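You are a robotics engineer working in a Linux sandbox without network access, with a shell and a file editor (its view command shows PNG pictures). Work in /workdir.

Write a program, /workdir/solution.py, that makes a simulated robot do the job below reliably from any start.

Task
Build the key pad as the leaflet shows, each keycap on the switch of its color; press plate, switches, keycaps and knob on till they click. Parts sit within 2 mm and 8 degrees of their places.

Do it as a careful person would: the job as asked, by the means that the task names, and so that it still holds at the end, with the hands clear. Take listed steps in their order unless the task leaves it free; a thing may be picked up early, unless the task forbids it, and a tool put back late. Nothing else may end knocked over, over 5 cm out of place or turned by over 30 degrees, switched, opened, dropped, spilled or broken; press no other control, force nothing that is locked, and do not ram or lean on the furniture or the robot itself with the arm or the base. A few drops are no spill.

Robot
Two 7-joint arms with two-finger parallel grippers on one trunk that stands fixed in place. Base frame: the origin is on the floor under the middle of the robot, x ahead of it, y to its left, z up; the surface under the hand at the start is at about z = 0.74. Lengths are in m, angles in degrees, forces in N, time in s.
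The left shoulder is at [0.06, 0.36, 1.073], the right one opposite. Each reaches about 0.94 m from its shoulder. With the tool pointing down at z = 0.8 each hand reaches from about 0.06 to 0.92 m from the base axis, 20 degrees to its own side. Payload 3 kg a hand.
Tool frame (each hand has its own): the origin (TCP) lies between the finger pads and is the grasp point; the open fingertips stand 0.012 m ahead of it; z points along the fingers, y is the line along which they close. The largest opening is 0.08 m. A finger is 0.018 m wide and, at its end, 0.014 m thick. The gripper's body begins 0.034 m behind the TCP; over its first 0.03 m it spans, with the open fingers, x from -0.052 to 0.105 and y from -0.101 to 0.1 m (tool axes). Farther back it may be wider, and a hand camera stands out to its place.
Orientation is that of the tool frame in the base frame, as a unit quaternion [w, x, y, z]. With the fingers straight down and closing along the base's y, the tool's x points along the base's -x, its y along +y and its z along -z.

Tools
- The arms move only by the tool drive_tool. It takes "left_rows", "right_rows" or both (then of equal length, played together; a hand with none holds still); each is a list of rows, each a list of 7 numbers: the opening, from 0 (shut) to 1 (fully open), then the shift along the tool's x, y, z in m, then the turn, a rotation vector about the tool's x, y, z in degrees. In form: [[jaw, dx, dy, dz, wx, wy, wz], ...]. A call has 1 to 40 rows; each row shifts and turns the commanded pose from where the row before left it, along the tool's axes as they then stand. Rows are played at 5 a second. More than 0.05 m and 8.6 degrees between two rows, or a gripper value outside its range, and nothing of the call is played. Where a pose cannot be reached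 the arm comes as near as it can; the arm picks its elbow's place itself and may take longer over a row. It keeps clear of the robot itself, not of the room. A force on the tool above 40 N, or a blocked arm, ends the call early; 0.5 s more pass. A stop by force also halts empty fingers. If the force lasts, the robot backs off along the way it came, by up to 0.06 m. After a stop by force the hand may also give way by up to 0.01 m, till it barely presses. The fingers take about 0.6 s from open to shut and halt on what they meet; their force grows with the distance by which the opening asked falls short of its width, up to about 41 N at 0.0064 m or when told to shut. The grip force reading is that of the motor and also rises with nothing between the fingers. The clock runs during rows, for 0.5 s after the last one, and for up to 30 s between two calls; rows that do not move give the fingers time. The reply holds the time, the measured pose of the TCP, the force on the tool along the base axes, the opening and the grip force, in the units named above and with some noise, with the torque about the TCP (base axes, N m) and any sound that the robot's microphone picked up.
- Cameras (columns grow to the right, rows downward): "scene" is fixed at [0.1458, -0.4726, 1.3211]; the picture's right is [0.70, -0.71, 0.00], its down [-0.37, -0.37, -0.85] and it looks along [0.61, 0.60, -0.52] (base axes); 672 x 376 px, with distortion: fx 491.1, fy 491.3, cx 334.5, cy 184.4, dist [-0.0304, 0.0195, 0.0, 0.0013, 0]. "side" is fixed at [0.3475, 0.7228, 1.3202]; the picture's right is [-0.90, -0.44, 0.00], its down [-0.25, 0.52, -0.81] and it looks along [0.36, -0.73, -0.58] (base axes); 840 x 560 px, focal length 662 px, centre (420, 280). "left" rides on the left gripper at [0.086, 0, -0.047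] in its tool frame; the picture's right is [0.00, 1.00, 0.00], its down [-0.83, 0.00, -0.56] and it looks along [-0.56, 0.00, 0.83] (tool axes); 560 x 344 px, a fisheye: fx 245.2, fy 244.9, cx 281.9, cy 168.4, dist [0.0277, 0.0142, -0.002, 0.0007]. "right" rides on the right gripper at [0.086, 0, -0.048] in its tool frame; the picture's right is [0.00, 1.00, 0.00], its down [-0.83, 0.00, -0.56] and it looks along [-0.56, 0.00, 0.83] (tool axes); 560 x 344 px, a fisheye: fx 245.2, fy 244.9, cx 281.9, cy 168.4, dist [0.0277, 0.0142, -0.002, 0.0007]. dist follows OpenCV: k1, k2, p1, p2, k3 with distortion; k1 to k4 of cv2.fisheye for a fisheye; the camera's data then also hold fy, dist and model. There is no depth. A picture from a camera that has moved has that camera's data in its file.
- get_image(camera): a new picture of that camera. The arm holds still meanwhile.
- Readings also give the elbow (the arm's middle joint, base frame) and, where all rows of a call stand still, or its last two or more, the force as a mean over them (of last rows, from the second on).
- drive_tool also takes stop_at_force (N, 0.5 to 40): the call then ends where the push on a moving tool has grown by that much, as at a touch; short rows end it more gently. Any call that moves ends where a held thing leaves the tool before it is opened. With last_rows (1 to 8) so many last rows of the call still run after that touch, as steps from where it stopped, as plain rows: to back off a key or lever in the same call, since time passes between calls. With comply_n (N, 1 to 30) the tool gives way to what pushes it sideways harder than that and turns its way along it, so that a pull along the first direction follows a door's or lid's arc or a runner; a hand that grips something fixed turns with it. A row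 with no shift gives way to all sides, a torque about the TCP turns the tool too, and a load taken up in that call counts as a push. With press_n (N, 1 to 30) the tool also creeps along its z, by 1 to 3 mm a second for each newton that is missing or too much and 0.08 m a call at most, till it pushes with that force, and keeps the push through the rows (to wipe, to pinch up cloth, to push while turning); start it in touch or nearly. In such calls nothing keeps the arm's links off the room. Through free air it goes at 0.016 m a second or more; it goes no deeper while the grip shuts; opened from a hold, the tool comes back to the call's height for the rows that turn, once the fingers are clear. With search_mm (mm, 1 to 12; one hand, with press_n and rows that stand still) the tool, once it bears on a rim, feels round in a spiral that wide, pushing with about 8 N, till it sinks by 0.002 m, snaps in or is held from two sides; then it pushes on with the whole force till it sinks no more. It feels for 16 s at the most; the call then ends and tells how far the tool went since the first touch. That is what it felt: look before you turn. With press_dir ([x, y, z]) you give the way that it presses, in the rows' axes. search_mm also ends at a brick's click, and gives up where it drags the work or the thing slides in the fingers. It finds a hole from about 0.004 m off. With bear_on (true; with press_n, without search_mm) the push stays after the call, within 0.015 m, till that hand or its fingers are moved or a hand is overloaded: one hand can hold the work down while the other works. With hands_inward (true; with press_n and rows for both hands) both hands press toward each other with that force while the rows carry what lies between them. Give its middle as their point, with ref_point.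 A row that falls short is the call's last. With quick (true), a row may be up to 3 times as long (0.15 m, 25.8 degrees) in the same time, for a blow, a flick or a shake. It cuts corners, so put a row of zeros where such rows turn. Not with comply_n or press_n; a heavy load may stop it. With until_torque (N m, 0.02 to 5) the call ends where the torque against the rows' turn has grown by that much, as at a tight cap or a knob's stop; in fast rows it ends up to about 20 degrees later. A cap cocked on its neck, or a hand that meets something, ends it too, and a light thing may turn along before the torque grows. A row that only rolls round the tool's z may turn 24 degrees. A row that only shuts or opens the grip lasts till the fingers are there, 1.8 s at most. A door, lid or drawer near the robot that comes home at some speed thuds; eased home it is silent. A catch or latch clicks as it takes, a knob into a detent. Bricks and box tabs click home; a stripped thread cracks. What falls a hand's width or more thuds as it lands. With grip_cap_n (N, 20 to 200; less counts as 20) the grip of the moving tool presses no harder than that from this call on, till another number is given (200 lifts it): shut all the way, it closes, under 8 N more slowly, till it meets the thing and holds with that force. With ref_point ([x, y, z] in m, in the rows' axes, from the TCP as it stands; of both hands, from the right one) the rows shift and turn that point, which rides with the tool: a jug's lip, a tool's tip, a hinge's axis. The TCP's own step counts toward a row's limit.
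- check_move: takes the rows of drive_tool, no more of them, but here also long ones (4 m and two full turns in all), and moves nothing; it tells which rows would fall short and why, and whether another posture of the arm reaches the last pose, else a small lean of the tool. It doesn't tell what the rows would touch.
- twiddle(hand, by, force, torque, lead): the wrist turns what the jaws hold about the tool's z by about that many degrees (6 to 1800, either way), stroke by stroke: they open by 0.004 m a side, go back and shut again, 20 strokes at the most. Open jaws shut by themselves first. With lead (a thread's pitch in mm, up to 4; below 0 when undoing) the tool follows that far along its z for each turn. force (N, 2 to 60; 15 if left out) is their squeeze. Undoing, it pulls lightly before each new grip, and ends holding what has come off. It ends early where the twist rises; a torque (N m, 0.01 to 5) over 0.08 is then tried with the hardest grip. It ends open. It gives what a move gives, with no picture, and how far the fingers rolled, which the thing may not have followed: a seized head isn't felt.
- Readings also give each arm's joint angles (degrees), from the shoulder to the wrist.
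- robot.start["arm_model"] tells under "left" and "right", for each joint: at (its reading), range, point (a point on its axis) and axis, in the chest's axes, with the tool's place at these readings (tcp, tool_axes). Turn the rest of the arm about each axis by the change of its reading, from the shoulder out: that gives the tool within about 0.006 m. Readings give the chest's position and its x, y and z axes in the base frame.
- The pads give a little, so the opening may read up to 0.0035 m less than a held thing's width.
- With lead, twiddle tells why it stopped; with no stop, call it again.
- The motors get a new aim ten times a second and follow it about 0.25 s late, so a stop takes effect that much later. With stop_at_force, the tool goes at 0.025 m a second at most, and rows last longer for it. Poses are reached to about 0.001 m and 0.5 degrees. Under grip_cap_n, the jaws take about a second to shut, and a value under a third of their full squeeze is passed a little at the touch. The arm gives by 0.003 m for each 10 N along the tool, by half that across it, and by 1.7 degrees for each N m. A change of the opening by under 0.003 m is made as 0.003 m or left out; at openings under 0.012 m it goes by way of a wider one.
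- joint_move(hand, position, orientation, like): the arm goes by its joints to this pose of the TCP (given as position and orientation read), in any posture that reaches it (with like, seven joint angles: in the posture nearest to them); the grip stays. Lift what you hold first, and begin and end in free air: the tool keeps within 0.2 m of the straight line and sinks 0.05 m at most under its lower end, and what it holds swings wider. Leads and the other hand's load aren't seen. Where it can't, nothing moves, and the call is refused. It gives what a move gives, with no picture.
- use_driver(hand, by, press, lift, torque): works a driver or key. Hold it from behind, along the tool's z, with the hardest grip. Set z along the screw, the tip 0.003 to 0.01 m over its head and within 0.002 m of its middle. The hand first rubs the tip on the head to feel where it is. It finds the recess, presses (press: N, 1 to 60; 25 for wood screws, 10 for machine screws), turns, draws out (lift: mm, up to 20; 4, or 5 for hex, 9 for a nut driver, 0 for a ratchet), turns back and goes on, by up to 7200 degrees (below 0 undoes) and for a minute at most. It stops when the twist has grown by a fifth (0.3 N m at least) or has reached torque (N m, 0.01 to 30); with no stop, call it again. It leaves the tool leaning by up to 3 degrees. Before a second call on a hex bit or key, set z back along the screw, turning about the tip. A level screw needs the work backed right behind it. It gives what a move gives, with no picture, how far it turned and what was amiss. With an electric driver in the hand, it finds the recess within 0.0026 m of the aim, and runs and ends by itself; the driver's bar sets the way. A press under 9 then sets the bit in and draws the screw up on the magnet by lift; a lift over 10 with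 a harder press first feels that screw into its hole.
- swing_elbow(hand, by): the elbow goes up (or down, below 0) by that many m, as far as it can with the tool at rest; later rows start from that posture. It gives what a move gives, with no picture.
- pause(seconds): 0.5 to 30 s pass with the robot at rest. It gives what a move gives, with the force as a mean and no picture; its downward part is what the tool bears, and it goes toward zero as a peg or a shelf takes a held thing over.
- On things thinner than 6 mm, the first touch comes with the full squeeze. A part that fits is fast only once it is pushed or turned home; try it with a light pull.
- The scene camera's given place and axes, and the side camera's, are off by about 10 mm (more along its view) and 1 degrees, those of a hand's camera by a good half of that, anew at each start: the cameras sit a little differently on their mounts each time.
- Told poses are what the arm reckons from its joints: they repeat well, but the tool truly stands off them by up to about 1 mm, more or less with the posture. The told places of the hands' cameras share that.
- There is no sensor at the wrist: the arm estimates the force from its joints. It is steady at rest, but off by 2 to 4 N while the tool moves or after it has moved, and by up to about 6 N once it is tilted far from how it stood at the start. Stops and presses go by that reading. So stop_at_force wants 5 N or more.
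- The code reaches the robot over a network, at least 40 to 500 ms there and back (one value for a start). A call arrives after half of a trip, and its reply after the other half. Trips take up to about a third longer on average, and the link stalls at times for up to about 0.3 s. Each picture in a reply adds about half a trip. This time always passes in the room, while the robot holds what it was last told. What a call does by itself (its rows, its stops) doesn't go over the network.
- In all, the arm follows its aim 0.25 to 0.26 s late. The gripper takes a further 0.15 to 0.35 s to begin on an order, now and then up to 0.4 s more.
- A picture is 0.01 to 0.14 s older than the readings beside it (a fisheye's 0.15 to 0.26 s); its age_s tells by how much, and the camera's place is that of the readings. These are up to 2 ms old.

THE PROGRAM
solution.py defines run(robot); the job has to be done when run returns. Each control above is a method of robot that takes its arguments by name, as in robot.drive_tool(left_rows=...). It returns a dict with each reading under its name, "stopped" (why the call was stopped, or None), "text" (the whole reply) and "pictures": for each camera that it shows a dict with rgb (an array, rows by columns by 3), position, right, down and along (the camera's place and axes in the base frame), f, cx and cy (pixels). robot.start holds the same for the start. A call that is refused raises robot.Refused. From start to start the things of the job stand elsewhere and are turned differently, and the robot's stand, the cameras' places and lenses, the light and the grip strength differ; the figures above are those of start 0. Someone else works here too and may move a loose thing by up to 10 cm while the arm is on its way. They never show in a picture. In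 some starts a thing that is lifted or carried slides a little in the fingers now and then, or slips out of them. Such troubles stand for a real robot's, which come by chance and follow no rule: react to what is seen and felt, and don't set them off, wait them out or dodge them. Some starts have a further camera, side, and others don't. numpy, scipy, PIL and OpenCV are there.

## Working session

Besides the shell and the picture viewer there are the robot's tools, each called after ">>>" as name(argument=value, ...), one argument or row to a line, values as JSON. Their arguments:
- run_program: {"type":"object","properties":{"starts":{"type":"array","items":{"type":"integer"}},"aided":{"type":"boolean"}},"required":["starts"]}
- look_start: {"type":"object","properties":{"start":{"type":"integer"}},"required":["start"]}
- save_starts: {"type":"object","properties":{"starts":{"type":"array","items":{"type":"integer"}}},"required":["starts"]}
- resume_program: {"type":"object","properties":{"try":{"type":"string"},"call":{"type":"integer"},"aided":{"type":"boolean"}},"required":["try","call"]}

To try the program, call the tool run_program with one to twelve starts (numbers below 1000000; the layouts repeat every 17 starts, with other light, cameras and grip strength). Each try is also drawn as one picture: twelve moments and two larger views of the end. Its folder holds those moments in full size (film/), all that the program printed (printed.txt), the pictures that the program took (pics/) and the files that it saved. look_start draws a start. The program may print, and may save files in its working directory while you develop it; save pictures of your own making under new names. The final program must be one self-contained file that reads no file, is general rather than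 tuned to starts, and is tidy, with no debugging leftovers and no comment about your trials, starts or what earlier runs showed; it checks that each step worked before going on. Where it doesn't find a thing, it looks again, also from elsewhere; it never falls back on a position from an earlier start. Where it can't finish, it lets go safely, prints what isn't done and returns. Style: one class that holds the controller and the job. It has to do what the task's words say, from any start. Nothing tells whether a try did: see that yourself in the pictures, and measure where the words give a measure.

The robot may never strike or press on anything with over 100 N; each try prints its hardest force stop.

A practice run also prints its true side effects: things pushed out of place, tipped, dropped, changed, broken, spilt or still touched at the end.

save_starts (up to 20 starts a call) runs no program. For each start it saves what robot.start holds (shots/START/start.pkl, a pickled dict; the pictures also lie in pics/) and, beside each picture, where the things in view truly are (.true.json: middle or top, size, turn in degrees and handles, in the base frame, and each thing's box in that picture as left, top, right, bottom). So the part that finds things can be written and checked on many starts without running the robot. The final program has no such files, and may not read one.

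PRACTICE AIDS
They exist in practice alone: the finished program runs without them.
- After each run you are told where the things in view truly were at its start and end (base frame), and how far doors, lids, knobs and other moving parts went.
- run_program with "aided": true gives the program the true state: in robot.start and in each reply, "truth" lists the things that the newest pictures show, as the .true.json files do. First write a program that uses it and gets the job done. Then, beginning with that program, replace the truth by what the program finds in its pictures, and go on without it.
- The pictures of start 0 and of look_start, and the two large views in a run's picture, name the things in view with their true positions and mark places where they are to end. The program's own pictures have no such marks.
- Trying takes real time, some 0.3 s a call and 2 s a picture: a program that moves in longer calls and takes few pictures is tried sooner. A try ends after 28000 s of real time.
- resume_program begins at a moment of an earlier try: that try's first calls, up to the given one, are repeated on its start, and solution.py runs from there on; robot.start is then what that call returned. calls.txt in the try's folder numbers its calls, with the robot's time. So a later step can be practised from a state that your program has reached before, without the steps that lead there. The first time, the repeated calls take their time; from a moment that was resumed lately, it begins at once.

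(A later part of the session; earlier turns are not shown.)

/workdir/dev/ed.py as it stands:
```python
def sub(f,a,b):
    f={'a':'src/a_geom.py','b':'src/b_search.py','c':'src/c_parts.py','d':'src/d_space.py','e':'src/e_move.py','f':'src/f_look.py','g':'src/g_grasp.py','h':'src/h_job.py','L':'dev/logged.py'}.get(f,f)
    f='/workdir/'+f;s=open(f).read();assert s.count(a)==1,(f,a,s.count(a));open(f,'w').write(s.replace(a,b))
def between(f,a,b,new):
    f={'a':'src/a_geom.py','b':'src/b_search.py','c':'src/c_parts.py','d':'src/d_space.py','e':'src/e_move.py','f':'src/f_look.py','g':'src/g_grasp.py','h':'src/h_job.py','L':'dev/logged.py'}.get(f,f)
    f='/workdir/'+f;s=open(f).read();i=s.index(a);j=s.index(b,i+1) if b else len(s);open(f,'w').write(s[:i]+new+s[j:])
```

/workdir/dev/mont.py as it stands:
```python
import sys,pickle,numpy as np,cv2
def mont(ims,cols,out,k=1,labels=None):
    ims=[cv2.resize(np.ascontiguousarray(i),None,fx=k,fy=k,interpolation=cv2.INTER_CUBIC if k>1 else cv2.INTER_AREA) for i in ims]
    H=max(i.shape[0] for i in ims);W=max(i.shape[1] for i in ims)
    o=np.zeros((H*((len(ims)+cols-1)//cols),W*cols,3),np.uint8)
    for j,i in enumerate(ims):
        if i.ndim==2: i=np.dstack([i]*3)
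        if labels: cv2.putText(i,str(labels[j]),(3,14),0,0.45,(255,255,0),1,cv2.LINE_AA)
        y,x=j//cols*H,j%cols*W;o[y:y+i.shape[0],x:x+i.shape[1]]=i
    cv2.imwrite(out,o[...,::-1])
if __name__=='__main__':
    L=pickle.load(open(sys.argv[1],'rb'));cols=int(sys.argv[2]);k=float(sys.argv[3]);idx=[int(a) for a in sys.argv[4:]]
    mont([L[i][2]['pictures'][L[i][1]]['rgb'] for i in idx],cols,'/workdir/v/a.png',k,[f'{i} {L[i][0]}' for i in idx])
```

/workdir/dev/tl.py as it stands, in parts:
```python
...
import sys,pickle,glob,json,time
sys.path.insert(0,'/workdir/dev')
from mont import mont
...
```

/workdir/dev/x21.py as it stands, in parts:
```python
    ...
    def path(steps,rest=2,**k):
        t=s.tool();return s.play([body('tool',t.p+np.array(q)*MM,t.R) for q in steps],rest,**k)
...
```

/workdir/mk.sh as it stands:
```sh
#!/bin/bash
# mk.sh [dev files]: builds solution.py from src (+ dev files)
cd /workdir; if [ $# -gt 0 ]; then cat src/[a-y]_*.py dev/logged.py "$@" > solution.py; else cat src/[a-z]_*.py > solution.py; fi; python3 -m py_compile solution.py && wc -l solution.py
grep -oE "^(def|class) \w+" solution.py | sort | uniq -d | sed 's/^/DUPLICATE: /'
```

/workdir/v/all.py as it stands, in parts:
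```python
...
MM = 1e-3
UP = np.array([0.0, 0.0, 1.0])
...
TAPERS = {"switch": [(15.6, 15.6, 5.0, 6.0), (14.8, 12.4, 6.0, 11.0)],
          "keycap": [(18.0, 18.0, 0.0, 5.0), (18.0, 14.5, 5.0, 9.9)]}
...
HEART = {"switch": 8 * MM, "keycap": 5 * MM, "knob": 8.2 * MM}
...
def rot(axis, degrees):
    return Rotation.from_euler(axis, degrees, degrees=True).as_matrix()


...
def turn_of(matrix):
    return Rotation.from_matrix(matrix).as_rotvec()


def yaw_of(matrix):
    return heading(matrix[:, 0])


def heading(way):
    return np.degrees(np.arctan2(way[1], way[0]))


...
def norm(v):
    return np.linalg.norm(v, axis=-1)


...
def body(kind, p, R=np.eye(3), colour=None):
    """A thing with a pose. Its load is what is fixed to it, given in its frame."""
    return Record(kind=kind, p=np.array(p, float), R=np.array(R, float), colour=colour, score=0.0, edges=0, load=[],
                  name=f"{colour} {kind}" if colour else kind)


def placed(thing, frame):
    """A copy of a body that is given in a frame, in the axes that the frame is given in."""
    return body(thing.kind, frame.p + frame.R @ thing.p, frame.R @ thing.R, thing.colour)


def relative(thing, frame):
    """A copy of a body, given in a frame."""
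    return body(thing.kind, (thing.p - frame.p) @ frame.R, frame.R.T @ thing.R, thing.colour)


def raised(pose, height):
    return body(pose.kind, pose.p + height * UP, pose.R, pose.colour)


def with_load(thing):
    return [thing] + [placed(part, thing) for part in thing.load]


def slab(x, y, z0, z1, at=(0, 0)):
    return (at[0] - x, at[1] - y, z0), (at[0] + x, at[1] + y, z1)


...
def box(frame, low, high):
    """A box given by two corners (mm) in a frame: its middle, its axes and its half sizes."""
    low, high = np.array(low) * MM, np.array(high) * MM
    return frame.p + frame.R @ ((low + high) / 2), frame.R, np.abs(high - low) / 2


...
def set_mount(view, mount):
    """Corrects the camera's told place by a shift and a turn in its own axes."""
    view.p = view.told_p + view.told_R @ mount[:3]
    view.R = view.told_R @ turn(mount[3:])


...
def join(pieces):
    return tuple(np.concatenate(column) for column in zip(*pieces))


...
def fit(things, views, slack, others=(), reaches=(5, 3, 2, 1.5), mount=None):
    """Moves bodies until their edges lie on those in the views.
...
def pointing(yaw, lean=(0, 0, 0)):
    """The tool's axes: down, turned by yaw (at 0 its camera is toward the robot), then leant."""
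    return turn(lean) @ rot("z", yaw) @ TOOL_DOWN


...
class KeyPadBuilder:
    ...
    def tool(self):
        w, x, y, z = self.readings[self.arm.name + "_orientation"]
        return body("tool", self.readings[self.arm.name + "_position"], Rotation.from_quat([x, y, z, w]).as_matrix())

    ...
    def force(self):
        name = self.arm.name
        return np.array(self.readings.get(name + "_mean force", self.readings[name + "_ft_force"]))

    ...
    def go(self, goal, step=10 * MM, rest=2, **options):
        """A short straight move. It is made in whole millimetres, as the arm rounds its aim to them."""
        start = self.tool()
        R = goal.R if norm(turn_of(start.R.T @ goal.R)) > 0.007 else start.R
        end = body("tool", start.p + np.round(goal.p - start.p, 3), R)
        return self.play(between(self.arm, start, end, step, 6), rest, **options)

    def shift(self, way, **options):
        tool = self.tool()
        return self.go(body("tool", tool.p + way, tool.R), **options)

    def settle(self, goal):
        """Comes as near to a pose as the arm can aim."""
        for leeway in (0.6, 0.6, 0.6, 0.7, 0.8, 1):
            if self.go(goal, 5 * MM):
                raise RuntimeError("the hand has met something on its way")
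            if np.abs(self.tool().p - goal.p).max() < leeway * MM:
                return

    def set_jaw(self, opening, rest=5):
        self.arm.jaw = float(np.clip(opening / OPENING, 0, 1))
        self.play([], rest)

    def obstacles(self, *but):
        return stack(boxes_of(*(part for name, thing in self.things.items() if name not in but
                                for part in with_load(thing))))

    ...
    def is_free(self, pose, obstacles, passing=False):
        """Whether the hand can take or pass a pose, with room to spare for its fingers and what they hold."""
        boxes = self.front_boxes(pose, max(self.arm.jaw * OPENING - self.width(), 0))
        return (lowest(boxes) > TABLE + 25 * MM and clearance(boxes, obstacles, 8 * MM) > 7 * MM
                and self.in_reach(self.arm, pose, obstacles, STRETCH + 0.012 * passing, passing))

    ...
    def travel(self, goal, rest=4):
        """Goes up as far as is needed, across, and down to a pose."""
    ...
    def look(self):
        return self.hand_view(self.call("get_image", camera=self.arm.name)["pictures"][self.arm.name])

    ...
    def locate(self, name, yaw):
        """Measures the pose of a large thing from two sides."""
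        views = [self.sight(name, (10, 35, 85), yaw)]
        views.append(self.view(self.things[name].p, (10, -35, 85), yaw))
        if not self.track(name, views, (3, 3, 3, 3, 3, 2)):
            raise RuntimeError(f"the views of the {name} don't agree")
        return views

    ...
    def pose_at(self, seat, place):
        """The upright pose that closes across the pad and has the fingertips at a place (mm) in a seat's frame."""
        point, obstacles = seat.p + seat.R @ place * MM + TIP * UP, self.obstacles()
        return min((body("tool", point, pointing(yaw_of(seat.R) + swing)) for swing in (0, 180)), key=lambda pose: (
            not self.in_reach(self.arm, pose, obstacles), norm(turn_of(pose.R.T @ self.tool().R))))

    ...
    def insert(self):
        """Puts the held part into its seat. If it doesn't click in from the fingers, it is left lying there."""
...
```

```bash
cd /workdir && cat > dev/x57.py <<'EOF'
def boff(s):
    T=s.truth;return (np.array(T['board']['centre'])-T['base']['centre'])@rot('z',T['board']['yaw'])*1e3
def meas(s):
    s.arm.jaw=0;s.locate('plate',heading(s.things['plate'].p-s.arm.shoulder))
    pad=s.things['plate'];P=pad.p+pad.R@np.array([-13,0,0])*MM;ob=s.obstacles()
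    poses=[body('tool',P-pointing(yaw_of(pad.R)+90+k)@np.array([50,0,38])*MM,pointing(yaw_of(pad.R)+90+k)) for k in(0,180)]
    pose=min(poses,key=lambda p:(not s.is_free(p,ob),norm(turn_of(p.R.T@s.tool().R))))
    s.travel(pose);s.tag='m90 x';v=s.look();pad=copy(pad)
    fit([pad],[v],(3,3,3,3,3,2),(),(8,5,3,2,1.5))
    w=Record(**vars(v));w.blocks=v.blocks+[box(pad,*slab(66,3.5,-3,0,(0,y))) for y in(-25.5,25.5)]+[box(pad,*slab(66,8,-3,0))]+[box(pad,*slab(6,29,-3,0,(x,0))) for x in(-52,-26,0,26)]
    B=[placed(body('board',[x*MM,0,-.005]),pad) for x in(0,1,2,3)]
    for b in B: fit([b],[w],(2,2,1,0,0,1),(),(3,2,1.5))
    b=max(B,key=lambda b:b.score);r=relative(b,pad)
    print('truth',boff(s),'seen',r.p*1e3+[0,0,5],'%.2f'%b.score,s.clicks,s.pops)
def script(s):
    s.cap=400;s.clicks=1;s.pops=0
    meas(s)
    for down in (28,28,28):
        pad=s.things[s.pad];way=-pad.R[:,0]
        pose=s.pose_at(pad,(46,0,5));s.arm.jaw=.25
        s.travel(raised(pose,25*MM),rest=5);s.settle(raised(pose,14*MM));s.go(pose,4*MM);s.set_jaw(.002,4);s.set_jaw(0,3)
        idle=s.force();total=np.zeros(3);p0=s.tool().p
        while s.force()[2]-idle[2]<down-3 and total[2]>-.025:
            load=s.force()-idle;step=np.r_[np.round(load[:2]/4),-2]*MM;total+=step
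            if s.shift(step): break
        print('down',s.tool().p*1e3,s.force()-idle);p1=s.tool().p;out=[]
        for k in range(0,24,2):
            step=np.round(way*(k+2)*MM,3)-np.round(way*k*MM,3)
            if s.force()[2]-idle[2]<down-1: step[2]=-MM
            total+=step
            if s.shift(step): break
            f=s.force()-idle;out.append('%.1f/%.0f/%.0f'%((s.tool().p-p1)@way*1e3,-f@way,f[2]))
            if (s.tool().p-p1)@way>4*MM or norm(s.force())>37: break
        print(' '.join(out))
        s.shift(s.tool().p-p0-total,step=3*MM);s.set_jaw(.02);s.shift(30*MM*UP)
        meas(s)
        if boff(s)[2]>15.5: return
EOF
python3 dev/mkres.py 077_start20 26 dev/x57.py
```

```text
2050 solution.py
call 149 t 244.5 locate
```

>>> resume_program(
  try="077_start20",
  call=149,
  aided=true,
)

```text
start 20: the program ran to its end; ended at 352 s after 75 calls; force stops 0; side effects: none; picture: runs/079_start20/film.png
truly, at the start (base frame, m): pad base middle [0.72, 0.118, 0.754], turned -87.0 degrees; pad circuit board middle [0.746, 0.308, 0.768], turned -92.0 degrees; switch plate middle [0.651, 0.312, 0.757], turned -92.0 degrees; red switch middle [0.607, -0.064, 0.752], turned 87.0 degrees; yellow switch middle [0.615, -0.125, 0.752], turned -90.0 degrees; blue switch middle [0.658, -0.161, 0.752], turned -8.0 degrees; green switch middle [0.646, -0.045, 0.752], turned -38.0 degrees; orange switch middle [0.684, 0.009, 0.748], turned 90.0 degrees; purple switch middle [0.615, -0.081, 0.752], turned -90.0 degrees; red keycap middle [0.608, -0.156, 0.749], turned -7.0 degrees; yellow keycap middle [0.685, -0.082, 0.749], turned 14.0 degrees; blue keycap middle [0.739, -0.026, 0.749], turned 11.0 degrees; green keycap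 middle [0.722, -0.096, 0.749], turned 85.0 degrees; orange keycap middle [0.677, -0.126, 0.749], turned -29.0 degrees; purple keycap middle [0.68, -0.045, 0.749], turned -165.0 degrees; volume knob middle [0.733, -0.162, 0.752], turned 115.0 degrees
truly, at the end (base frame, m): pad base middle [0.719, 0.122, 0.754], turned -87.0 degrees; pad circuit board middle [0.719, 0.122, 0.77], turned -87.0 degrees; switch plate middle [0.719, 0.121, 0.763], turned -87.0 degrees; red switch middle [0.607, -0.064, 0.752], turned 87.0 degrees; yellow switch middle [0.615, -0.125, 0.752], turned -90.0 degrees; blue switch middle [0.658, -0.161, 0.752], turned -8.0 degrees; green switch middle [0.646, -0.045, 0.752], turned -38.0 degrees; orange switch middle [0.684, 0.009, 0.748], turned 90.0 degrees; purple switch middle [0.615, -0.081, 0.752], turned -90.0 degrees; red keycap middle [0.608, -0.156, 0.749], turned -7.0 degrees; yellow keycap middle [0.685, -0.082, 0.749], turned 14.0 degrees; blue keycap middle [0.739, -0.026, 0.749], turned 11.0 degrees; green keycap middle [0.722, -0.096, 0.749], turned 85.0 degrees; orange keycap middle [0.677, -0.126, 0.749], turned -29.0 degrees; purple keycap middle [0.68, -0.045, 0.749], turned -165.0 degrees; volume knob middle [0.733, -0.162, 0.752], turned 115.0 degrees
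truth [ 2.  -0.1 15. ] seen [ 1.74 -0.38 -0.39] 0.79 1 0
down [721.9  70.8 782.1] [-2.97  0.47 25.63]
0.1/2/26 0.1/6/28 0.2/9/27 0.3/11/27 0.5/16/25 1.4/19/25 2.6/20/25 2.9/22/25 5.4/23/27
truth [ 2.  -0.1 15. ] seen [ 1.44 -0.33 -0.52] 0.84 1 0
down [721.3  73.4 782.8] [-3.87  3.03 25.98]
0.0/1/26 -0.0/4/28 0.1/8/27 0.2/10/28 0.3/15/26 0.8/18/26 2.3/20/25 2.8/21/26 4.3/23/27
truth [ 0.  0. 16.] seen [-0.24 -0.25 -0.35] 0.85 1 0
calls 75 todo ['knob']
```

```bash
cd /workdir; sed -n 175,471p src/a_geom.py
```

```text
        return np.zeros(len(points), bool)
    middles, R, half = stack(boxes)
    half, R = half[..., None] - 0.5 * MM, R.transpose(0, 2, 1)
    start, way = R @ (eye - middles)[..., None], R @ (points - eye).T + 1e-12
    a, b = (-half - start) / way, (half - start) / way
    enter, leave = np.minimum(a, b).max(1), np.maximum(a, b).min(1)
    return ((enter < leave) & (enter < 1 - MM / norm(points - eye)) & (leave > 0)).any(0)


def blinds(tool, opening):
    """The boxes of the gripper that stand in its camera's view."""
    g = opening / 2 / MM
    return [box(tool, *slab(33, 102, -100, -33))] + [
        box(tool, (-w, s * (g + a), z0), (w, s * (g + b), z1)) for s in (-1, 1)
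        for w, a, b, z0, z1 in ((10.5, 0, 15.5, -8.5, 13.5), (12.5, 5.5, 32, -40, -6))]


# ---------------------------------------------------------------------------- cameras

def make_view(picture):
    """A picture with its camera; 'light' is the picture in linear brightness."""
    u, _, vt = np.linalg.svd(np.array([picture["right"], picture["down"], picture["along"]], float).T)
    rgb = np.asarray(picture["rgb"], np.float32) / 255
    view = Record(told_p=np.array(picture["position"], float), told_R=u @ vt, rgb=rgb,
                  f=np.array([picture["f"], picture.get("fy", picture["f"])]),
                  c=np.array([picture["cx"], picture["cy"]]),
                  k=np.array(picture.get("dist", np.zeros(5)), float),
                  fisheye=picture.get("model") == "fisheye",
                  light=cv2.GaussianBlur(rgb ** 2.2, (0, 0), 0.6), blocks=[], features={})
    set_mount(view, np.zeros(6))
    return view


def set_mount(view, mount):
    """Corrects the camera's told place by a shift and a turn in its own axes."""
    view.p = view.told_p + view.told_R @ mount[:3]
    view.R = view.told_R @ turn(mount[3:])


def project(view, points):
    q = (np.asarray(points) - view.p) @ view.R
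    k = view.k
    if view.fisheye:
        r = np.hypot(q[..., 0], q[..., 1]) + 1e-12
        t = np.arctan2(r, q[..., 2])
        s = t * t
        flat = q[..., :2] * (t * (1 + s * (k[0] + s * (k[1] + s * (k[2] + s * k[3])))) / r)[..., None]
    else:
        depth = np.maximum(q[..., 2], 1e-3)
        x, y = np.clip(q[..., 0] / depth, -2, 2), np.clip(q[..., 1] / depth, -2, 2)
        s = x * x + y * y
        g = np.maximum(1 + s * (k[0] + s * (k[1] + s * k[4])), 0.8)
        flat = np.stack([x * g + 2 * k[2] * x * y + k[3] * (s + 2 * x * x),
                         y * g + k[2] * (s + 2 * y * y) + 2 * k[3] * x * y], -1)
    return flat * view.f + view.c


def in_picture(view, uv, margin=4):
    rows, cols = view.rgb.shape[:2]
    ok = (uv[..., 0] > margin) & (uv[..., 0] < cols - margin) & (uv[..., 1] > margin) & (uv[..., 1] < rows - margin)
    if view.fisheye:
        ok &= norm((uv - view.c) / view.f) < 1.12 - margin / view.f[0]
    return ok


def sample(image, uv):
    """The image's values at an array of pixel positions, rows by columns by 2."""
    return cv2.remap(image, uv.astype(np.float32), None, cv2.INTER_CUBIC, borderMode=cv2.BORDER_REPLICATE)


# ---------------------------------------------------------------------------- fitting edges

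def square(middle, width, depth, z, count, share=0.7):
    """Points along the sides of a level rectangle (mm), with their outward normals."""
    points, normals = [], []
    for n, a, b in (((1, 0), width, depth), ((-1, 0), width, depth), ((0, 1), depth, width), ((0, -1), depth, width)):
        along = np.linspace(-share, share, count)[:, None] * b / 2 * np.array([-n[1], n[0], 0])
        points.append(middle + (along + np.array([n[0] * a / 2, n[1] * a / 2, z])) * MM)
        normals.append(np.tile([n[0], n[1], 0.0], (count, 1)))
    return np.vstack(points), np.vstack(normals)


def ring(middle, radius, z, count):
    a = np.arange(count) * 2 * np.pi / count
    normals = np.c_[np.cos(a), np.sin(a), 0 * a]
    return middle + (radius * normals + z * UP) * MM, normals


def join(pieces):
    return tuple(np.concatenate(column) for column in zip(*pieces))


def level_edges(points, normals, keep=slice(None)):
    """Level edges as (points, tangents, the way out of the body)."""
    return points[keep], np.cross(UP, normals)[keep], normals[keep]


def taper_corners(foot, top, z0, z1):
    signs = np.array([[1, -1], [1, 1], [-1, 1], [-1, -1]]) / 2
    return np.r_[np.c_[signs * foot, [z0] * 4], np.c_[signs * top, [z1] * 4]] * MM


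def taper_outline(eye, corners, count=7):
    """The edges of a square taper that lie on its outline as seen from the eye."""
    low, high = corners[:4], corners[4:]
    sides = unit(np.cross(np.roll(low, -1, 0) - low, high - low))
    edges = []
    for i in range(4):
        j = (i + 1) % 4
        edges += [(low[i], low[j], sides[i], -UP), (high[i], high[j], sides[i], UP),
                  (low[j], high[j], sides[i], sides[j])]
    pieces = [(np.zeros((0, 3)),) * 3]
    for a, b, n1, n2 in edges:
        if (n1 @ (eye - a) > 0) != (n2 @ (eye - a) > 0) and norm(b - a) > 2.5 * MM:
            steps = np.linspace(0.15, 0.85, count) if norm(b - a) > 9 * MM else np.linspace(0.3, 0.7, 3)
            points = a + steps[:, None] * (b - a)
            pieces.append((points, np.tile(unit(b - a), (len(steps), 1)), np.tile(n1 + n2, (len(steps), 1))))
    return join(pieces)


def edges_of(thing, view):
    """The edges of a body that a view shows well, by cue: {cue: (points, tangents, ways out)}."""
    eye = (view.p - thing.p) @ thing.R

    def away(points, normals):
        return ((eye - points) * normals).sum(1) < 0

    if thing.kind == "plate":
        filled = [part.p for part in thing.load if part.kind != "board"]
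        holes = [square(middle, size, size, 0, 4, 0.6) for middle, size in zip([*KEYS, SHAFT], [14.3] * 6 + [14.7])
                 if all(norm((middle - p)[:2]) > 5 * MM for p in filled)]
        points, normals = join([square(0 * UP, 132, 58, 0, 20, 0.9)] + [(p, -n) for p, n in holes])
        return {"any": level_edges(points, normals, away(points, normals))}
    if thing.kind == "board":
        middles = KEYS * [0.996, 0.994, 0] - [0.15 * MM, 0, 0]
        return {"line": level_edges(*join([square(k, 11.93, 11.93, 0.4, 4, 0.6) for k in middles]))}
    if thing.kind == "base":
        length, width, height, fillet = BASE_SHAPE
        brass, level = COLLAR if thing.load else FLANGE
        points, normals = square(0 * UP, length - 2 * fillet, width - 2 * fillet, height - fillet, 24, 0.85)
        beyond = away(points, normals)
        graze = np.cross(np.cross(UP, normals), points - eye)
        points = points + unit(graze) * np.sign((graze * normals).sum(1))[:, None] * fillet * MM
        rings, out = join([ring(post, brass / 2, level, 20) for post in POSTS])
        behind = (unit((rings - eye) * [1, 1, 0]) * out).sum(1) > 0.6
        return {"dark": level_edges(points, normals, beyond),
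                "brass": level_edges(rings, out, ~behind)}
    if thing.kind == "tray":
        points, normals = square(0 * UP, *TRAY_SHAPE, 24, 0.88)
        return {"grey": level_edges(points, normals, away(points, normals))}
    if thing.kind == "leaflet":
        points, normals = square(np.array([0, 148.5, 0]) * MM, 420, 297, 0, 40, 0.96)
        sheet = turn([np.pi / 2 - LEAFLET_LEAN, 0, 0]).T
        return {"grey": tuple(column @ sheet for column in level_edges(points, normals, points[:, 1] < 0.1))}
    if thing.kind == "knob":
        radius, height, side = KNOB_SHAPE
        pieces, reach = [], np.hypot(*eye[:2])
        for z, faces in ((0.5, eye[2] < 0), (height, eye[2] > height * MM)):
            rim = level_edges(*ring(0 * UP, radius, z, 40))
            behind = away(rim[0], rim[2])
            # The near half of a rim shows only where the knob lies on its side.
            keep = behind if faces else ~behind & (tilt_of(thing.R) % 135 > 45)
            pieces.append(tuple(column[keep] for column in rim))
        if reach > 2 * side * MM:
            for sign in (-1, 1):
                a = np.arctan2(eye[1], eye[0]) + sign * np.arccos(side * MM / reach)
                out = np.tile([np.cos(a), np.sin(a), 0], (6, 1))
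                pieces.append(((out * side + np.outer(np.linspace(4, 14, 6), UP)) * MM, np.tile(UP, (6, 1)), out))
        return {"any": join(pieces)}
    tapers = [taper_corners(*taper) for taper in TAPERS[thing.kind]]
    hulls = [cv2.convexHull(project(view, corners @ thing.R.T + thing.p).astype(np.float32)) for corners in tapers]
    pieces, frame = [], body("frame", 0 * UP)
    for corners, other in zip(tapers, hulls[::-1]):
        edges = taper_outline(eye, corners)
        uv = project(view, edges[0] @ thing.R.T + thing.p)
        keep = np.array([cv2.pointPolygonTest(other, (float(u), float(v)), True) < 0.1 for u, v in uv], bool)
        if thing.kind == "switch":
            keep &= ~hidden(eye, edges[0], [box(frame, *slab(3.7, 3.7, 10, 16.5)), box(frame, *slab(7.6, 7.6, -1, 5))])
        pieces.append(tuple(column[keep] for column in edges))
    return {"colour": join(pieces)}


def painted(view, colour):
    """The saturation of those pixels that have the hue of a colour."""
    if colour not in view.features:
        hue, vivid, value = cv2.split(cv2.cvtColor(cv2.GaussianBlur(view.rgb, (0, 0), 0.7), cv2.COLOR_RGB2HSV))
        low, high, _ = HUES[colour]
        view.features[colour] = ((hue - low) % 360 < high - low) * np.maximum(vivid - 0.012 / (value + 1e-3), 0)
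    return view.features[colour]


def inner_colour(thing, view):
    """The colour that a switch or keycap has in a view, as a unit vector."""
    z = TAPERS[thing.kind][-1][3]
    points = np.vstack([ring(0 * UP, 5, z, 12)[0], ring(0 * UP, 6, z - 4, 12)[0]])
    uv = project(view, points @ thing.R.T + thing.p)[None]
    weights = np.maximum(sample(painted(view, thing.colour), uv)[0], 0.01) ** 2
    return unit(weights @ unit(np.maximum(sample(view.light, uv)[0], 1e-5)))


def find_edges(view, uv, normals, cue, reach, colour=None):
    """Searches along each normal for the edge; gives its offset (px) and how clear it is (0 to 1)."""
    steps = np.arange(-reach - 2.5, reach + 2.51, 0.25)
    across = np.c_[-normals[:, 1], normals[:, 0]][:, None]
    line = uv[:, None] + steps[None, :, None] * normals[:, None]
    light = np.maximum(sum(sample(view.light, line + o * across) for o in (-0.9, 0, 0.9)) / 3, 0)
    if cue == "colour" and reach <= 2:
        value = np.einsum("nsc,nc->ns", light, unit(light[:, 2:9].mean(1) - light[:, -9:-2].mean(1)))
    elif cue in ("colour", "brass"):
        light = np.sqrt(light)
        colour = unit(np.sqrt([1.0, 0.45, 0.06] if cue == "brass" else colour))
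        outside = unit(light[:, -5:].mean(1) + 0.05)
        apart = colour - outside * (outside @ colour)[:, None]
        value = np.einsum("nsc,nc->ns", light, apart / np.maximum(norm(apart), 0.15)[:, None])
    elif cue == "grey":
        value = light[..., 0] - light[..., 1] * (light[:, -5:, 0].sum(1) / (light[:, -5:, 1].sum(1) + 1e-6))[:, None]
        if reach > 2:
            value *= light[..., 1].mean(1, keepdims=True) / (light[..., 1] + 0.01)
    else:
        value = light.mean(2)
    if cue == "line":
        strength = value[:, 10:-10] - (value[:, :-20] + value[:, 20:]) / 2
    else:
        strength = (value[:, :-8] - value[:, 8:])[:, 6:-6]
        strength = {"dark": -strength, "any": np.abs(strength)}.get(cue, strength)
    offsets, rows = steps[10:-10], np.arange(len(uv))
    best = np.clip((strength * (1 - 0.4 * (offsets / reach) ** 2)).argmax(1), 1, len(offsets) - 2)
    for _ in range(3):
        best = np.clip(best + (strength[rows, best + 1] > strength[rows, best]).astype(int)
                       - (strength[rows, best - 1] > strength[rows, best]), 1, len(offsets) - 2)
    a, b, c = (strength[rows, best + d] for d in (-1, 0, 1))
    shift = np.clip(0.5 * (a - c) / np.minimum(a - 2 * b + c, -1e-9), -1, 1)
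    level = light.mean(2)[rows, best + 10]
    clear = np.clip(b / ({"any": 0.12, "grey": 0.1, "colour": 0.2, "brass": 0.2}.get(cue, 0.3) * level + 0.003) - 0.15, 0, 1)
    return offsets[best] + 0.25 * shift, clear * (b >= np.maximum(a, c))


def observe(thing, view, reach, others=()):
    """Matches the edges of a body and of what lies on it in a view: (points of the body, normals, pixels, weights)."""
    pieces = [(np.zeros((0, 3)), np.zeros((0, 2)), np.zeros((0, 2)), np.zeros(0))]
    parts = with_load(thing)
    for part in [thing] + [part for part in parts[1:] if part.kind in TAPERS or thing.kind == "base"]:
        blocks = view.blocks + boxes_of(*(other for other in [*parts, *others] if other is not part))
        for cue, (points, tangents, ways) in edges_of(part, view).items():
            world = points @ part.R.T + part.p
            uv = project(view, world)
            keep = in_picture(view, uv) & ~hidden(view.p, world, blocks)
            if not keep.any():
                continue
            world, uv = world[keep], uv[keep]
            tangents = project(view, world + tangents[keep] @ part.R.T * 1e-4) - uv
            normals = unit(np.c_[tangents[:, 1], -tangents[:, 0]])
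            normals *= np.sign(((project(view, world + ways[keep] @ part.R.T * 1e-4) - uv) * normals).sum(1))[:, None]
            colour = inner_colour(part, view) if cue == "colour" else None
            offsets, clear = find_edges(view, uv, normals, cue, reach, colour)
            pieces.append(((world - thing.p) @ thing.R, normals, uv + offsets[:, None] * normals, clear))
    return join(pieces)


def fit(things, views, slack, others=(), reaches=(5, 3, 2, 1.5), mount=None):
    """Moves bodies until their edges lie on those in the views.

    slack says how far the first poses may be off: x, y, z in mm, then degrees about these
    axes. The others may hide edges. A mount that is given is refined along with the poses.
    Each body gets a score: the share of its visible edges that were found where they belong.
    """
    own = np.r_[np.array(slack[:3]) * MM, np.radians(slack[3:])]
    sigma = np.r_[np.tile(own, len(things)), np.r_[[8 * MM] * 3, [0.015] * 3] * (mount is not None)] + 1e-7
    total = np.r_[np.zeros(6 * len(things)), np.zeros(6) if mount is None else mount]
    for reach in reaches:
        matches = [(i, view, observe(thing, view, reach, others)) for i, thing in enumerate(things) for view in views]
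        for _ in range(4):
            hessian, slope = np.diag(sigma ** -2), total / sigma ** 2
            found, seen = np.zeros(len(things)), np.zeros(len(things))
            for i, view, (points, normals, pixels, clear) in matches:
                arms = points @ things[i].R.T
                world = arms + things[i].p
                uv, *near = project(view, world + 1e-5 * np.eye(4, 3, -1)[:, None])
                error = ((uv - pixels) * normals).sum(1)
                pull = ((near - uv) * normals).sum(2).T * 1e5
                rows = np.zeros((len(error), len(total)))
                rows[:, 6 * i:6 * i + 6] = np.c_[pull, np.cross(arms, pull)]
                rows[:, -6:] = -np.c_[pull @ view.told_R, np.cross(world - view.p, pull) @ view.R]
                weight = clear / (1 + (error / (0.3 * reach)) ** 2) / (0.35 * reach) ** 2
                hessian += rows.T @ (rows * weight[:, None])
                slope += rows.T @ (weight * error)
                found[i] += ((np.abs(error) < 0.8) & (clear > 0.2)).sum()
                seen[i] += len(error)
            step = -sigma * np.linalg.solve(hessian * np.outer(sigma, sigma), slope * sigma)
            total += step
            for i, (thing, change) in enumerate(zip(things, step[:-6].reshape(-1, 6))):
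                thing.p, thing.R = thing.p + change[:3], turn(change[3:]) @ thing.R
                thing.score, thing.edges = found[i] / max(seen[i], 8), int(found[i])
            if mount is not None:
                mount[:] = total[-6:]
                for view in views:
                    set_mount(view, mount)
```

```bash
cd /workdir && cat > v/e1.py <<'EOF'
import sys;sys.path.insert(0,'/workdir/dev')
from ed import *
sub('a','if part.kind in TAPERS or thing.kind == "base"]','if part.kind in HEART or thing.kind == "base"]')
EOF
python3 v/e1.py; cd dev; cat > t_jam.py <<'EOF'
import sys
from tl import *
def curve(pad,views):
    out=[]
    for x in np.arange(-5,5.1,1):
        t=copy(pad);t.load=[body(p.kind,p.p+[x*MM,0,-.7*MM*(abs(x)>1)],p.R) if p.kind in('board','knob') else p for p in pad.load]
        fit([t],views,(3,3,3,3,3,2),(),(8,5,3,2,1.5));out.append(t.score)
    return np.array(out)
def direct(pad,views):
    pad=copy(pad);seat=placed([p for p in pad.load if p.kind=='knob'][0],pad);L=pad.load
    pad.load=[p for p in L if p.kind!='knob'];fit([pad],views,(3,3,3,3,3,2),[seat],(8,5,3,2,1.5));seat=placed([p for p in L if p.kind=='knob'][0],pad)
    T=[body('knob',seat.p+pad.R[:,0]*x*MM,seat.R) for x in(-2.5,0,2.5)]
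    for t in T: fit([t],views,(2,2,.5,0,0,0),with_load(pad),(3,2,1.5))
    t=max(T,key=lambda t:t.score);return (t.p-seat.p)@pad.R*1e3,round(t.score,2)
for run in sys.argv[1:]:
    V=load(run);print(run)
    for k,(a,b) in enumerate(zip(V,V[1:])):
        e=b.e
        if e['pad'] not in e['things'] or a.e['arm']!=e['builder'] or e['arm']!=e['builder']: continue
        pad=e['things'][e['pad']];kinds=[p.kind for p in pad.load]
        if a.tag==b.tag and (a.tag=='line_up' and e['pad']=='base' and 'board' in kinds and k<34 or a.tag=='locate' and 'knob' in kinds):
            for v in(a,b): set_mount(v,v.e['mount'])
            c=curve(pad,[a,b]);print('  ',k,a.tag,c.argmax()-5,(c*100).round().astype(int),direct(pad,[a,b]) if 'knob' in kinds else '')
EOF
python3 t_jam.py 077_start20 077_start21 077_start13 077_start3 077_start35 077_start24 067_start33 075_start20 041_start2 049_start8 2>&1 | cut -c1-150
```

```text
077_start20
   21 line_up -1 [55 48 62 62 76 74 65 56 61 62 57] 
   59 locate 2 [76 76 77 77 78 85 92 97 86 81 78] (array([ 1.73 ,  0.11 , -0.548]), np.float64(0.88))
077_start21
   21 line_up 0 [46 41 56 51 68 80 69 67 58 57 54] 
   26 line_up 3 [37 41 58 58 66 65 67 67 75 71 68] 
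   27 line_up 4 [40 63 60 62 64 59 66 65 76 80 73] 
   28 line_up 4 [38 41 59 62 62 61 64 69 78 78 76] 
   29 line_up 3 [34 36 58 57 63 65 66 67 75 72 62] 
   30 line_up 3 [35 59 58 55 63 66 66 66 74 71 62] 
   31 line_up 3 [33 60 58 57 63 64 65 67 71 70 64] 
   32 line_up 4 [36 39 58 58 65 64 65 71 69 71 64] 
077_start13
   21 line_up 0 [48 45 59 58 71 80 65 55 51 60 54] 
   49 locate 1 [80 80 79 81 85 91 95 90 85 80 76] (array([0.375, 0.303, 0.702]), np.float64(0.95))
077_start3
   21 line_up -1 [49 50 57 68 75 73 65 51 50 60 55] 
   22 line_up -1 [47 49 54 67 76 74 63 53 49 59 52] 
   23 line_up -1 [48 47 57 63 77 73 64 54 49 60 53] 
   107 locate 0 [76 76 75 79 86 91 86 80 77 77 73] (array([-0.326,  0.518,  0.466]), np.float64(0.77))
077_start35
   21 line_up 0 [47 47 58 61 79 80 61 57 52 62 59] 
   59 locate 1 [76 76 78 78 84 89 94 87 84 78 77] (array([0.464, 0.281, 0.557]), np.float64(0.97))
077_start24
   21 line_up -1 [48 50 50 72 75 72 67 62 52 60 52] 
   54 locate 1 [76 76 81 80 80 90 98 90 84 76 76] (array([0.929, 0.593, 0.202]), np.float64(1.0))
067_start33
   24 line_up 0 [42 44 51 58 71 80 64 56 50 62 54] 
   144 locate 2 [71 72 72 72 73 72 75 76 73 72 73] (array([ 1.891, -0.632, -1.156]), np.float64(0.72))
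   145 locate 1 [71 72 72 72 72 73 74 74 72 72 73] (array([ 1.77 , -0.71 , -1.165]), np.float64(0.69))
   146 locate 1 [73 74 73 74 74 73 77 76 74 74 74] (array([ 1.932, -0.522, -1.185]), np.float64(0.67))
   147 locate 1 [73 74 74 74 75 76 77 77 75 74 75] (array([ 1.708, -0.663, -1.34 ]), np.float64(0.65))
   148 locate 2 [72 73 74 74 74 74 76 77 74 73 74] (array([ 1.7  , -0.545, -1.256]), np.float64(0.73))
075_start20
   21 line_up 0 [56 47 51 59 77 77 66 54 63 66 60] 
   124 locate 2 [75 75 75 75 75 76 78 80 77 77 76] (array([ 2.102,  0.569, -0.233]), np.float64(0.79))
   125 locate 2 [73 72 73 72 73 74 77 78 75 75 74] (array([ 1.916,  0.458, -0.174]), np.float64(0.86))
   126 locate 2 [74 73 74 74 74 75 78 79 76 75 75] (array([ 1.849,  0.405, -0.212]), np.float64(0.86))
   127 locate 2 [73 73 73 73 73 73 76 79 76 75 74] (array([ 1.898,  0.392, -0.216]), np.float64(0.86))
   128 locate 2 [74 75 74 74 74 75 80 80 77 76 75] (array([1.69 , 0.222, 0.06 ]), np.float64(0.83))
   129 locate 1 [71 71 71 72 72 71 76 76 74 72 72] (array([1.422, 0.159, 0.158]), np.float64(0.85))
   130 locate 2 [75 75 75 75 75 75 80 81 78 78 76] (array([ 1.53 , -0.037,  0.086]), np.float64(0.83))
   131 locate 2 [75 75 75 74 75 75 80 80 77 77 76] (array([ 1.602, -0.018,  0.084]), np.float64(0.83))
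   132 locate 2 [74 74 74 74 75 74 79 80 77 76 75] (array([ 1.782,  0.116, -0.047]), np.float64(0.86))
   133 locate 2 [73 73 73 73 73 73 78 79 76 75 75] (array([ 1.791,  0.144, -0.089]), np.float64(0.86))
   134 locate 2 [74 73 74 74 74 75 79 79 76 75 74] (array([ 1.848,  0.257, -0.249]), np.float64(0.88))
   135 locate 2 [70 70 70 69 70 70 75 76 73 72 71] (array([ 1.651,  0.117, -0.129]), np.float64(0.88))
   136 locate 2 [71 71 71 70 71 71 76 77 74 73 72] (array([ 1.652,  0.183, -0.135]), np.float64(0.88))
   137 locate 2 [73 73 73 73 73 73 77 79 76 75 74] (array([ 1.888,  0.315, -0.356]), np.float64(0.88))
   138 locate 2 [74 74 74 75 74 74 78 80 77 76 75] (array([ 1.715,  0.175, -0.129]), np.float64(0.85))
   139 locate 2 [73 73 73 73 74 72 77 79 76 75 75] (array([ 1.645,  0.122, -0.072]), np.float64(0.88))
   140 locate 2 [73 73 73 73 73 73 78 80 76 75 75] (array([ 1.771,  0.189, -0.176]), np.float64(0.85))
   141 locate 2 [72 72 72 72 72 73 77 78 75 74 72] (array([ 1.882,  0.246, -0.28 ]), np.float64(0.83))
   142 locate 2 [73 74 74 74 74 74 78 79 76 76 75] (array([ 1.888,  0.337, -0.296]), np.float64(0.82))
   143 locate 2 [73 73 73 73 72 73 77 79 75 74 74] (array([ 1.816,  0.295, -0.282]), np.float64(0.85))
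   144 locate 2 [73 74 73 73 73 74 78 79 76 74 74] (array([ 1.628,  0.092, -0.042]), np.float64(0.83))
   145 locate 2 [72 73 73 73 73 74 77 79 75 74 73] (array([ 1.703,  0.106, -0.153]), np.float64(0.8))
   146 locate 2 [75 76 75 75 75 76 79 81 78 77 76] (array([ 1.792,  0.186, -0.205]), np.float64(0.82))
   147 locate 1 [71 72 71 72 72 72 77 77 74 73 72] (array([ 1.561,  0.104, -0.013]), np.float64(0.86))
   148 locate 1 [72 72 72 72 73 74 78 78 75 74 74] (array([ 1.598,  0.054, -0.027]), np.float64(0.86))
041_start2
   21 line_up 0 [52 44 59 56 73 74 68 69 60 62 54] 
   30 line_up 3 [39 62 49 61 67 68 71 74 77 75 69] 
   31 line_up 3 [44 62 60 51 63 64 66 73 77 76 68] 
   32 line_up 3 [33 61 50 54 64 64 68 75 76 75 67] 
   33 line_up 3 [27 32 25 38 39 35 67 72 75 72 72] 
049_start8
   21 line_up 0 [49 46 51 59 73 78 69 55 60 59 57] 
   28 line_up 1 [42 50 50 49 57 62 78 78 76 72 56] 
   29 line_up 3 [40 46 47 55 58 65 75 75 78 69 56] 
   30 line_up 1 [43 45 47 54 59 67 79 75 77 68 59] 
   31 line_up 5 [35 42 43 47 47 51 70 65 74 76 80] 
   32 line_up 5 [46 49 54 58 60 64 78 74 74 79 82] 
   33 line_up 1 [41 43 46 48 54 73 82 74 76 69 54] 
```

```bash
cd /workdir && for r in 075_start20 075_start24 075_start30; do awk '/> finish \[plate/{on=1} on{print} /> press/{if(on)exit}' runs/$r/trace.txt | sed -E 's/ +/ /g' | cut -c1-110 | grep -E 'finish|press| [lr] (7|8|6|9|10) '; grep -m1 correct_height runs/$r/trace.txt; done; grep -h -m1 correct_height runs/07[5-7]*/trace.txt | sed -E 's/.*\[(.*)\]/\1/' | awk '{printf "%.1f ", $1*1000}'; awk '/flush-1/{c++} {print}' runs/076_start26/trace.txt | grep -n -B6 -A3 -E "578|overload|above" | sed -E 's/ +/ /g' | cut -c1-170 | head -24
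```

```text
 87 25 147 > finish [plate]
 90 25 153 . l 7 [723. 37.3 769.2] F [ 0.2 -0.1 -0.2] w0.0 
 91 25 156 . l 9 [723. 43.1 768.9] F [ 1.2 -3.4 0.1] w0.0 
 94 25 162 . l 10 [715.7 197.4 790.4] F [ 0.2 -0.1 -1.7] w0.0 
 98 25 169 . l 7 [714.5 197. 768.7] F [-0.5 0.6 0. ] w0.0 
 99 25 171 . l 6 [714.7 192.5 768.8] F [-0.2 1.7 0.4] w0.0 
 101 25 174 > press [<plate [718.99 117.18 765.16] y-87.0 t0.2 s0.99>]
 123   25   202       > correct_height [0.0002861]
 86 25 156 > finish [plate]
 90 25 164 . r 7 [ 766. -185. 768.8] F [-0.7 -1.4 -0.4] w0.0 
 91 25 166 . r 9 [ 760.9 -181.9 769.2] F [ 2.7 -2.9 -1.4] w0.0 
 94 25 173 . r 10 [ 626.6 -106.6 790.2] F [ 0.6 0.1 -1. ] w0.0 
 96 25 177 . r 7 [ 626.5 -106.7 768.6] F [-0.2 -0.2 -0.3] w0.0 
 99 25 182 > press [<plate [ 696.61 -146.02 764.45] y-29.5 t0.2 s0.98>]
 125   25   214       > correct_height [0.0009189]
 90 25 187 > finish [plate]
 93 25 194 . r 7 [ 773.3 -271.9 769.3] F [-1.5 0.6 1.1] w0.0 
 94 25 197 . r 8 [ 767.3 -269.6 769.9] F [ 2.4 -0.9 -0.4] w0.0 
 97 25 204 . r 10 [ 625. -213.4 791.3] F [-2.5 0.4 -0.3] w0.0 
 101 25 212 . r 7 [ 624.4 -212.8 769.5] F [-1.6 0.7 2.2] w0.0 
 102 25 214 . r 6 [ 628.6 -214.5 769.7] F [-4.9 2.1 1. ] w0.0 
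 104 25 217 > press [<plate [ 699.22 -242.28 766.46] y-21.5 t0.2 s0.96>]
 124   25   247       > correct_height [0.0006775]
0.3 0.9 0.9 0.9 0.8 0.7 1.4 0.8 0.9 1.4 0.4 1.1 1.0 1.1 0.6 0.3 0.5 1.9 0.8 1.1 1.4 0.2 0.2 309- 278 46 566 . r 7 [ 720.1 -176.8 787.3] F [ 0.4 -0.1 -0. ] w16.1 
310- 279 46 568 . r 0 [ 719.7 -176.8 787.7] F [-1.2 0.7 0.4] w3.8 
311- 280 46 569 . r 3 [ 718.6 -175.9 787.8] F [ 1. -0.9 -0.6] w3.8 
312- 281 46 571 . r 0 [ 718. -174.9 786.8] F [ 0.8 -0.2 -0.4] w15.7 
313- 282 46 573 . r 3 [ 718.4 -175.2 812.6] F [ 0.7 0.5 -2.6] w15.7 
314- 283 46 576 . r 15 [ 767.5 -237.3 832. ] F [ 0.3 0. -1.4] w0.0 
315: 284 46 578 . r 2 [ 767.2 -237.8 804.3] F [ 1. 0.8 -1.7] w0.0 
316: 285 47 578 < track plate True <plate [ 718.69 -222.38 765.28] y87.7 t0.2 s0.91> (0.0s)
317- 286 47 582 . r 15 [ 721.3 -142.1 829.5] F [ 1.1 0.1 -0.5] w0.0 
318- 287 47 582 * swing_elbow right [ 1. 45. 20. 91. -20. 47. -58.] -> [ 8. 44. 13. 91. -12. 46. -63.] [-0.1 0. 0.1]
319- 288 47 586 . r 3 [ 721.5 -142.8 791.9] F [ 2. -0.7 0.3] w0.0 
```

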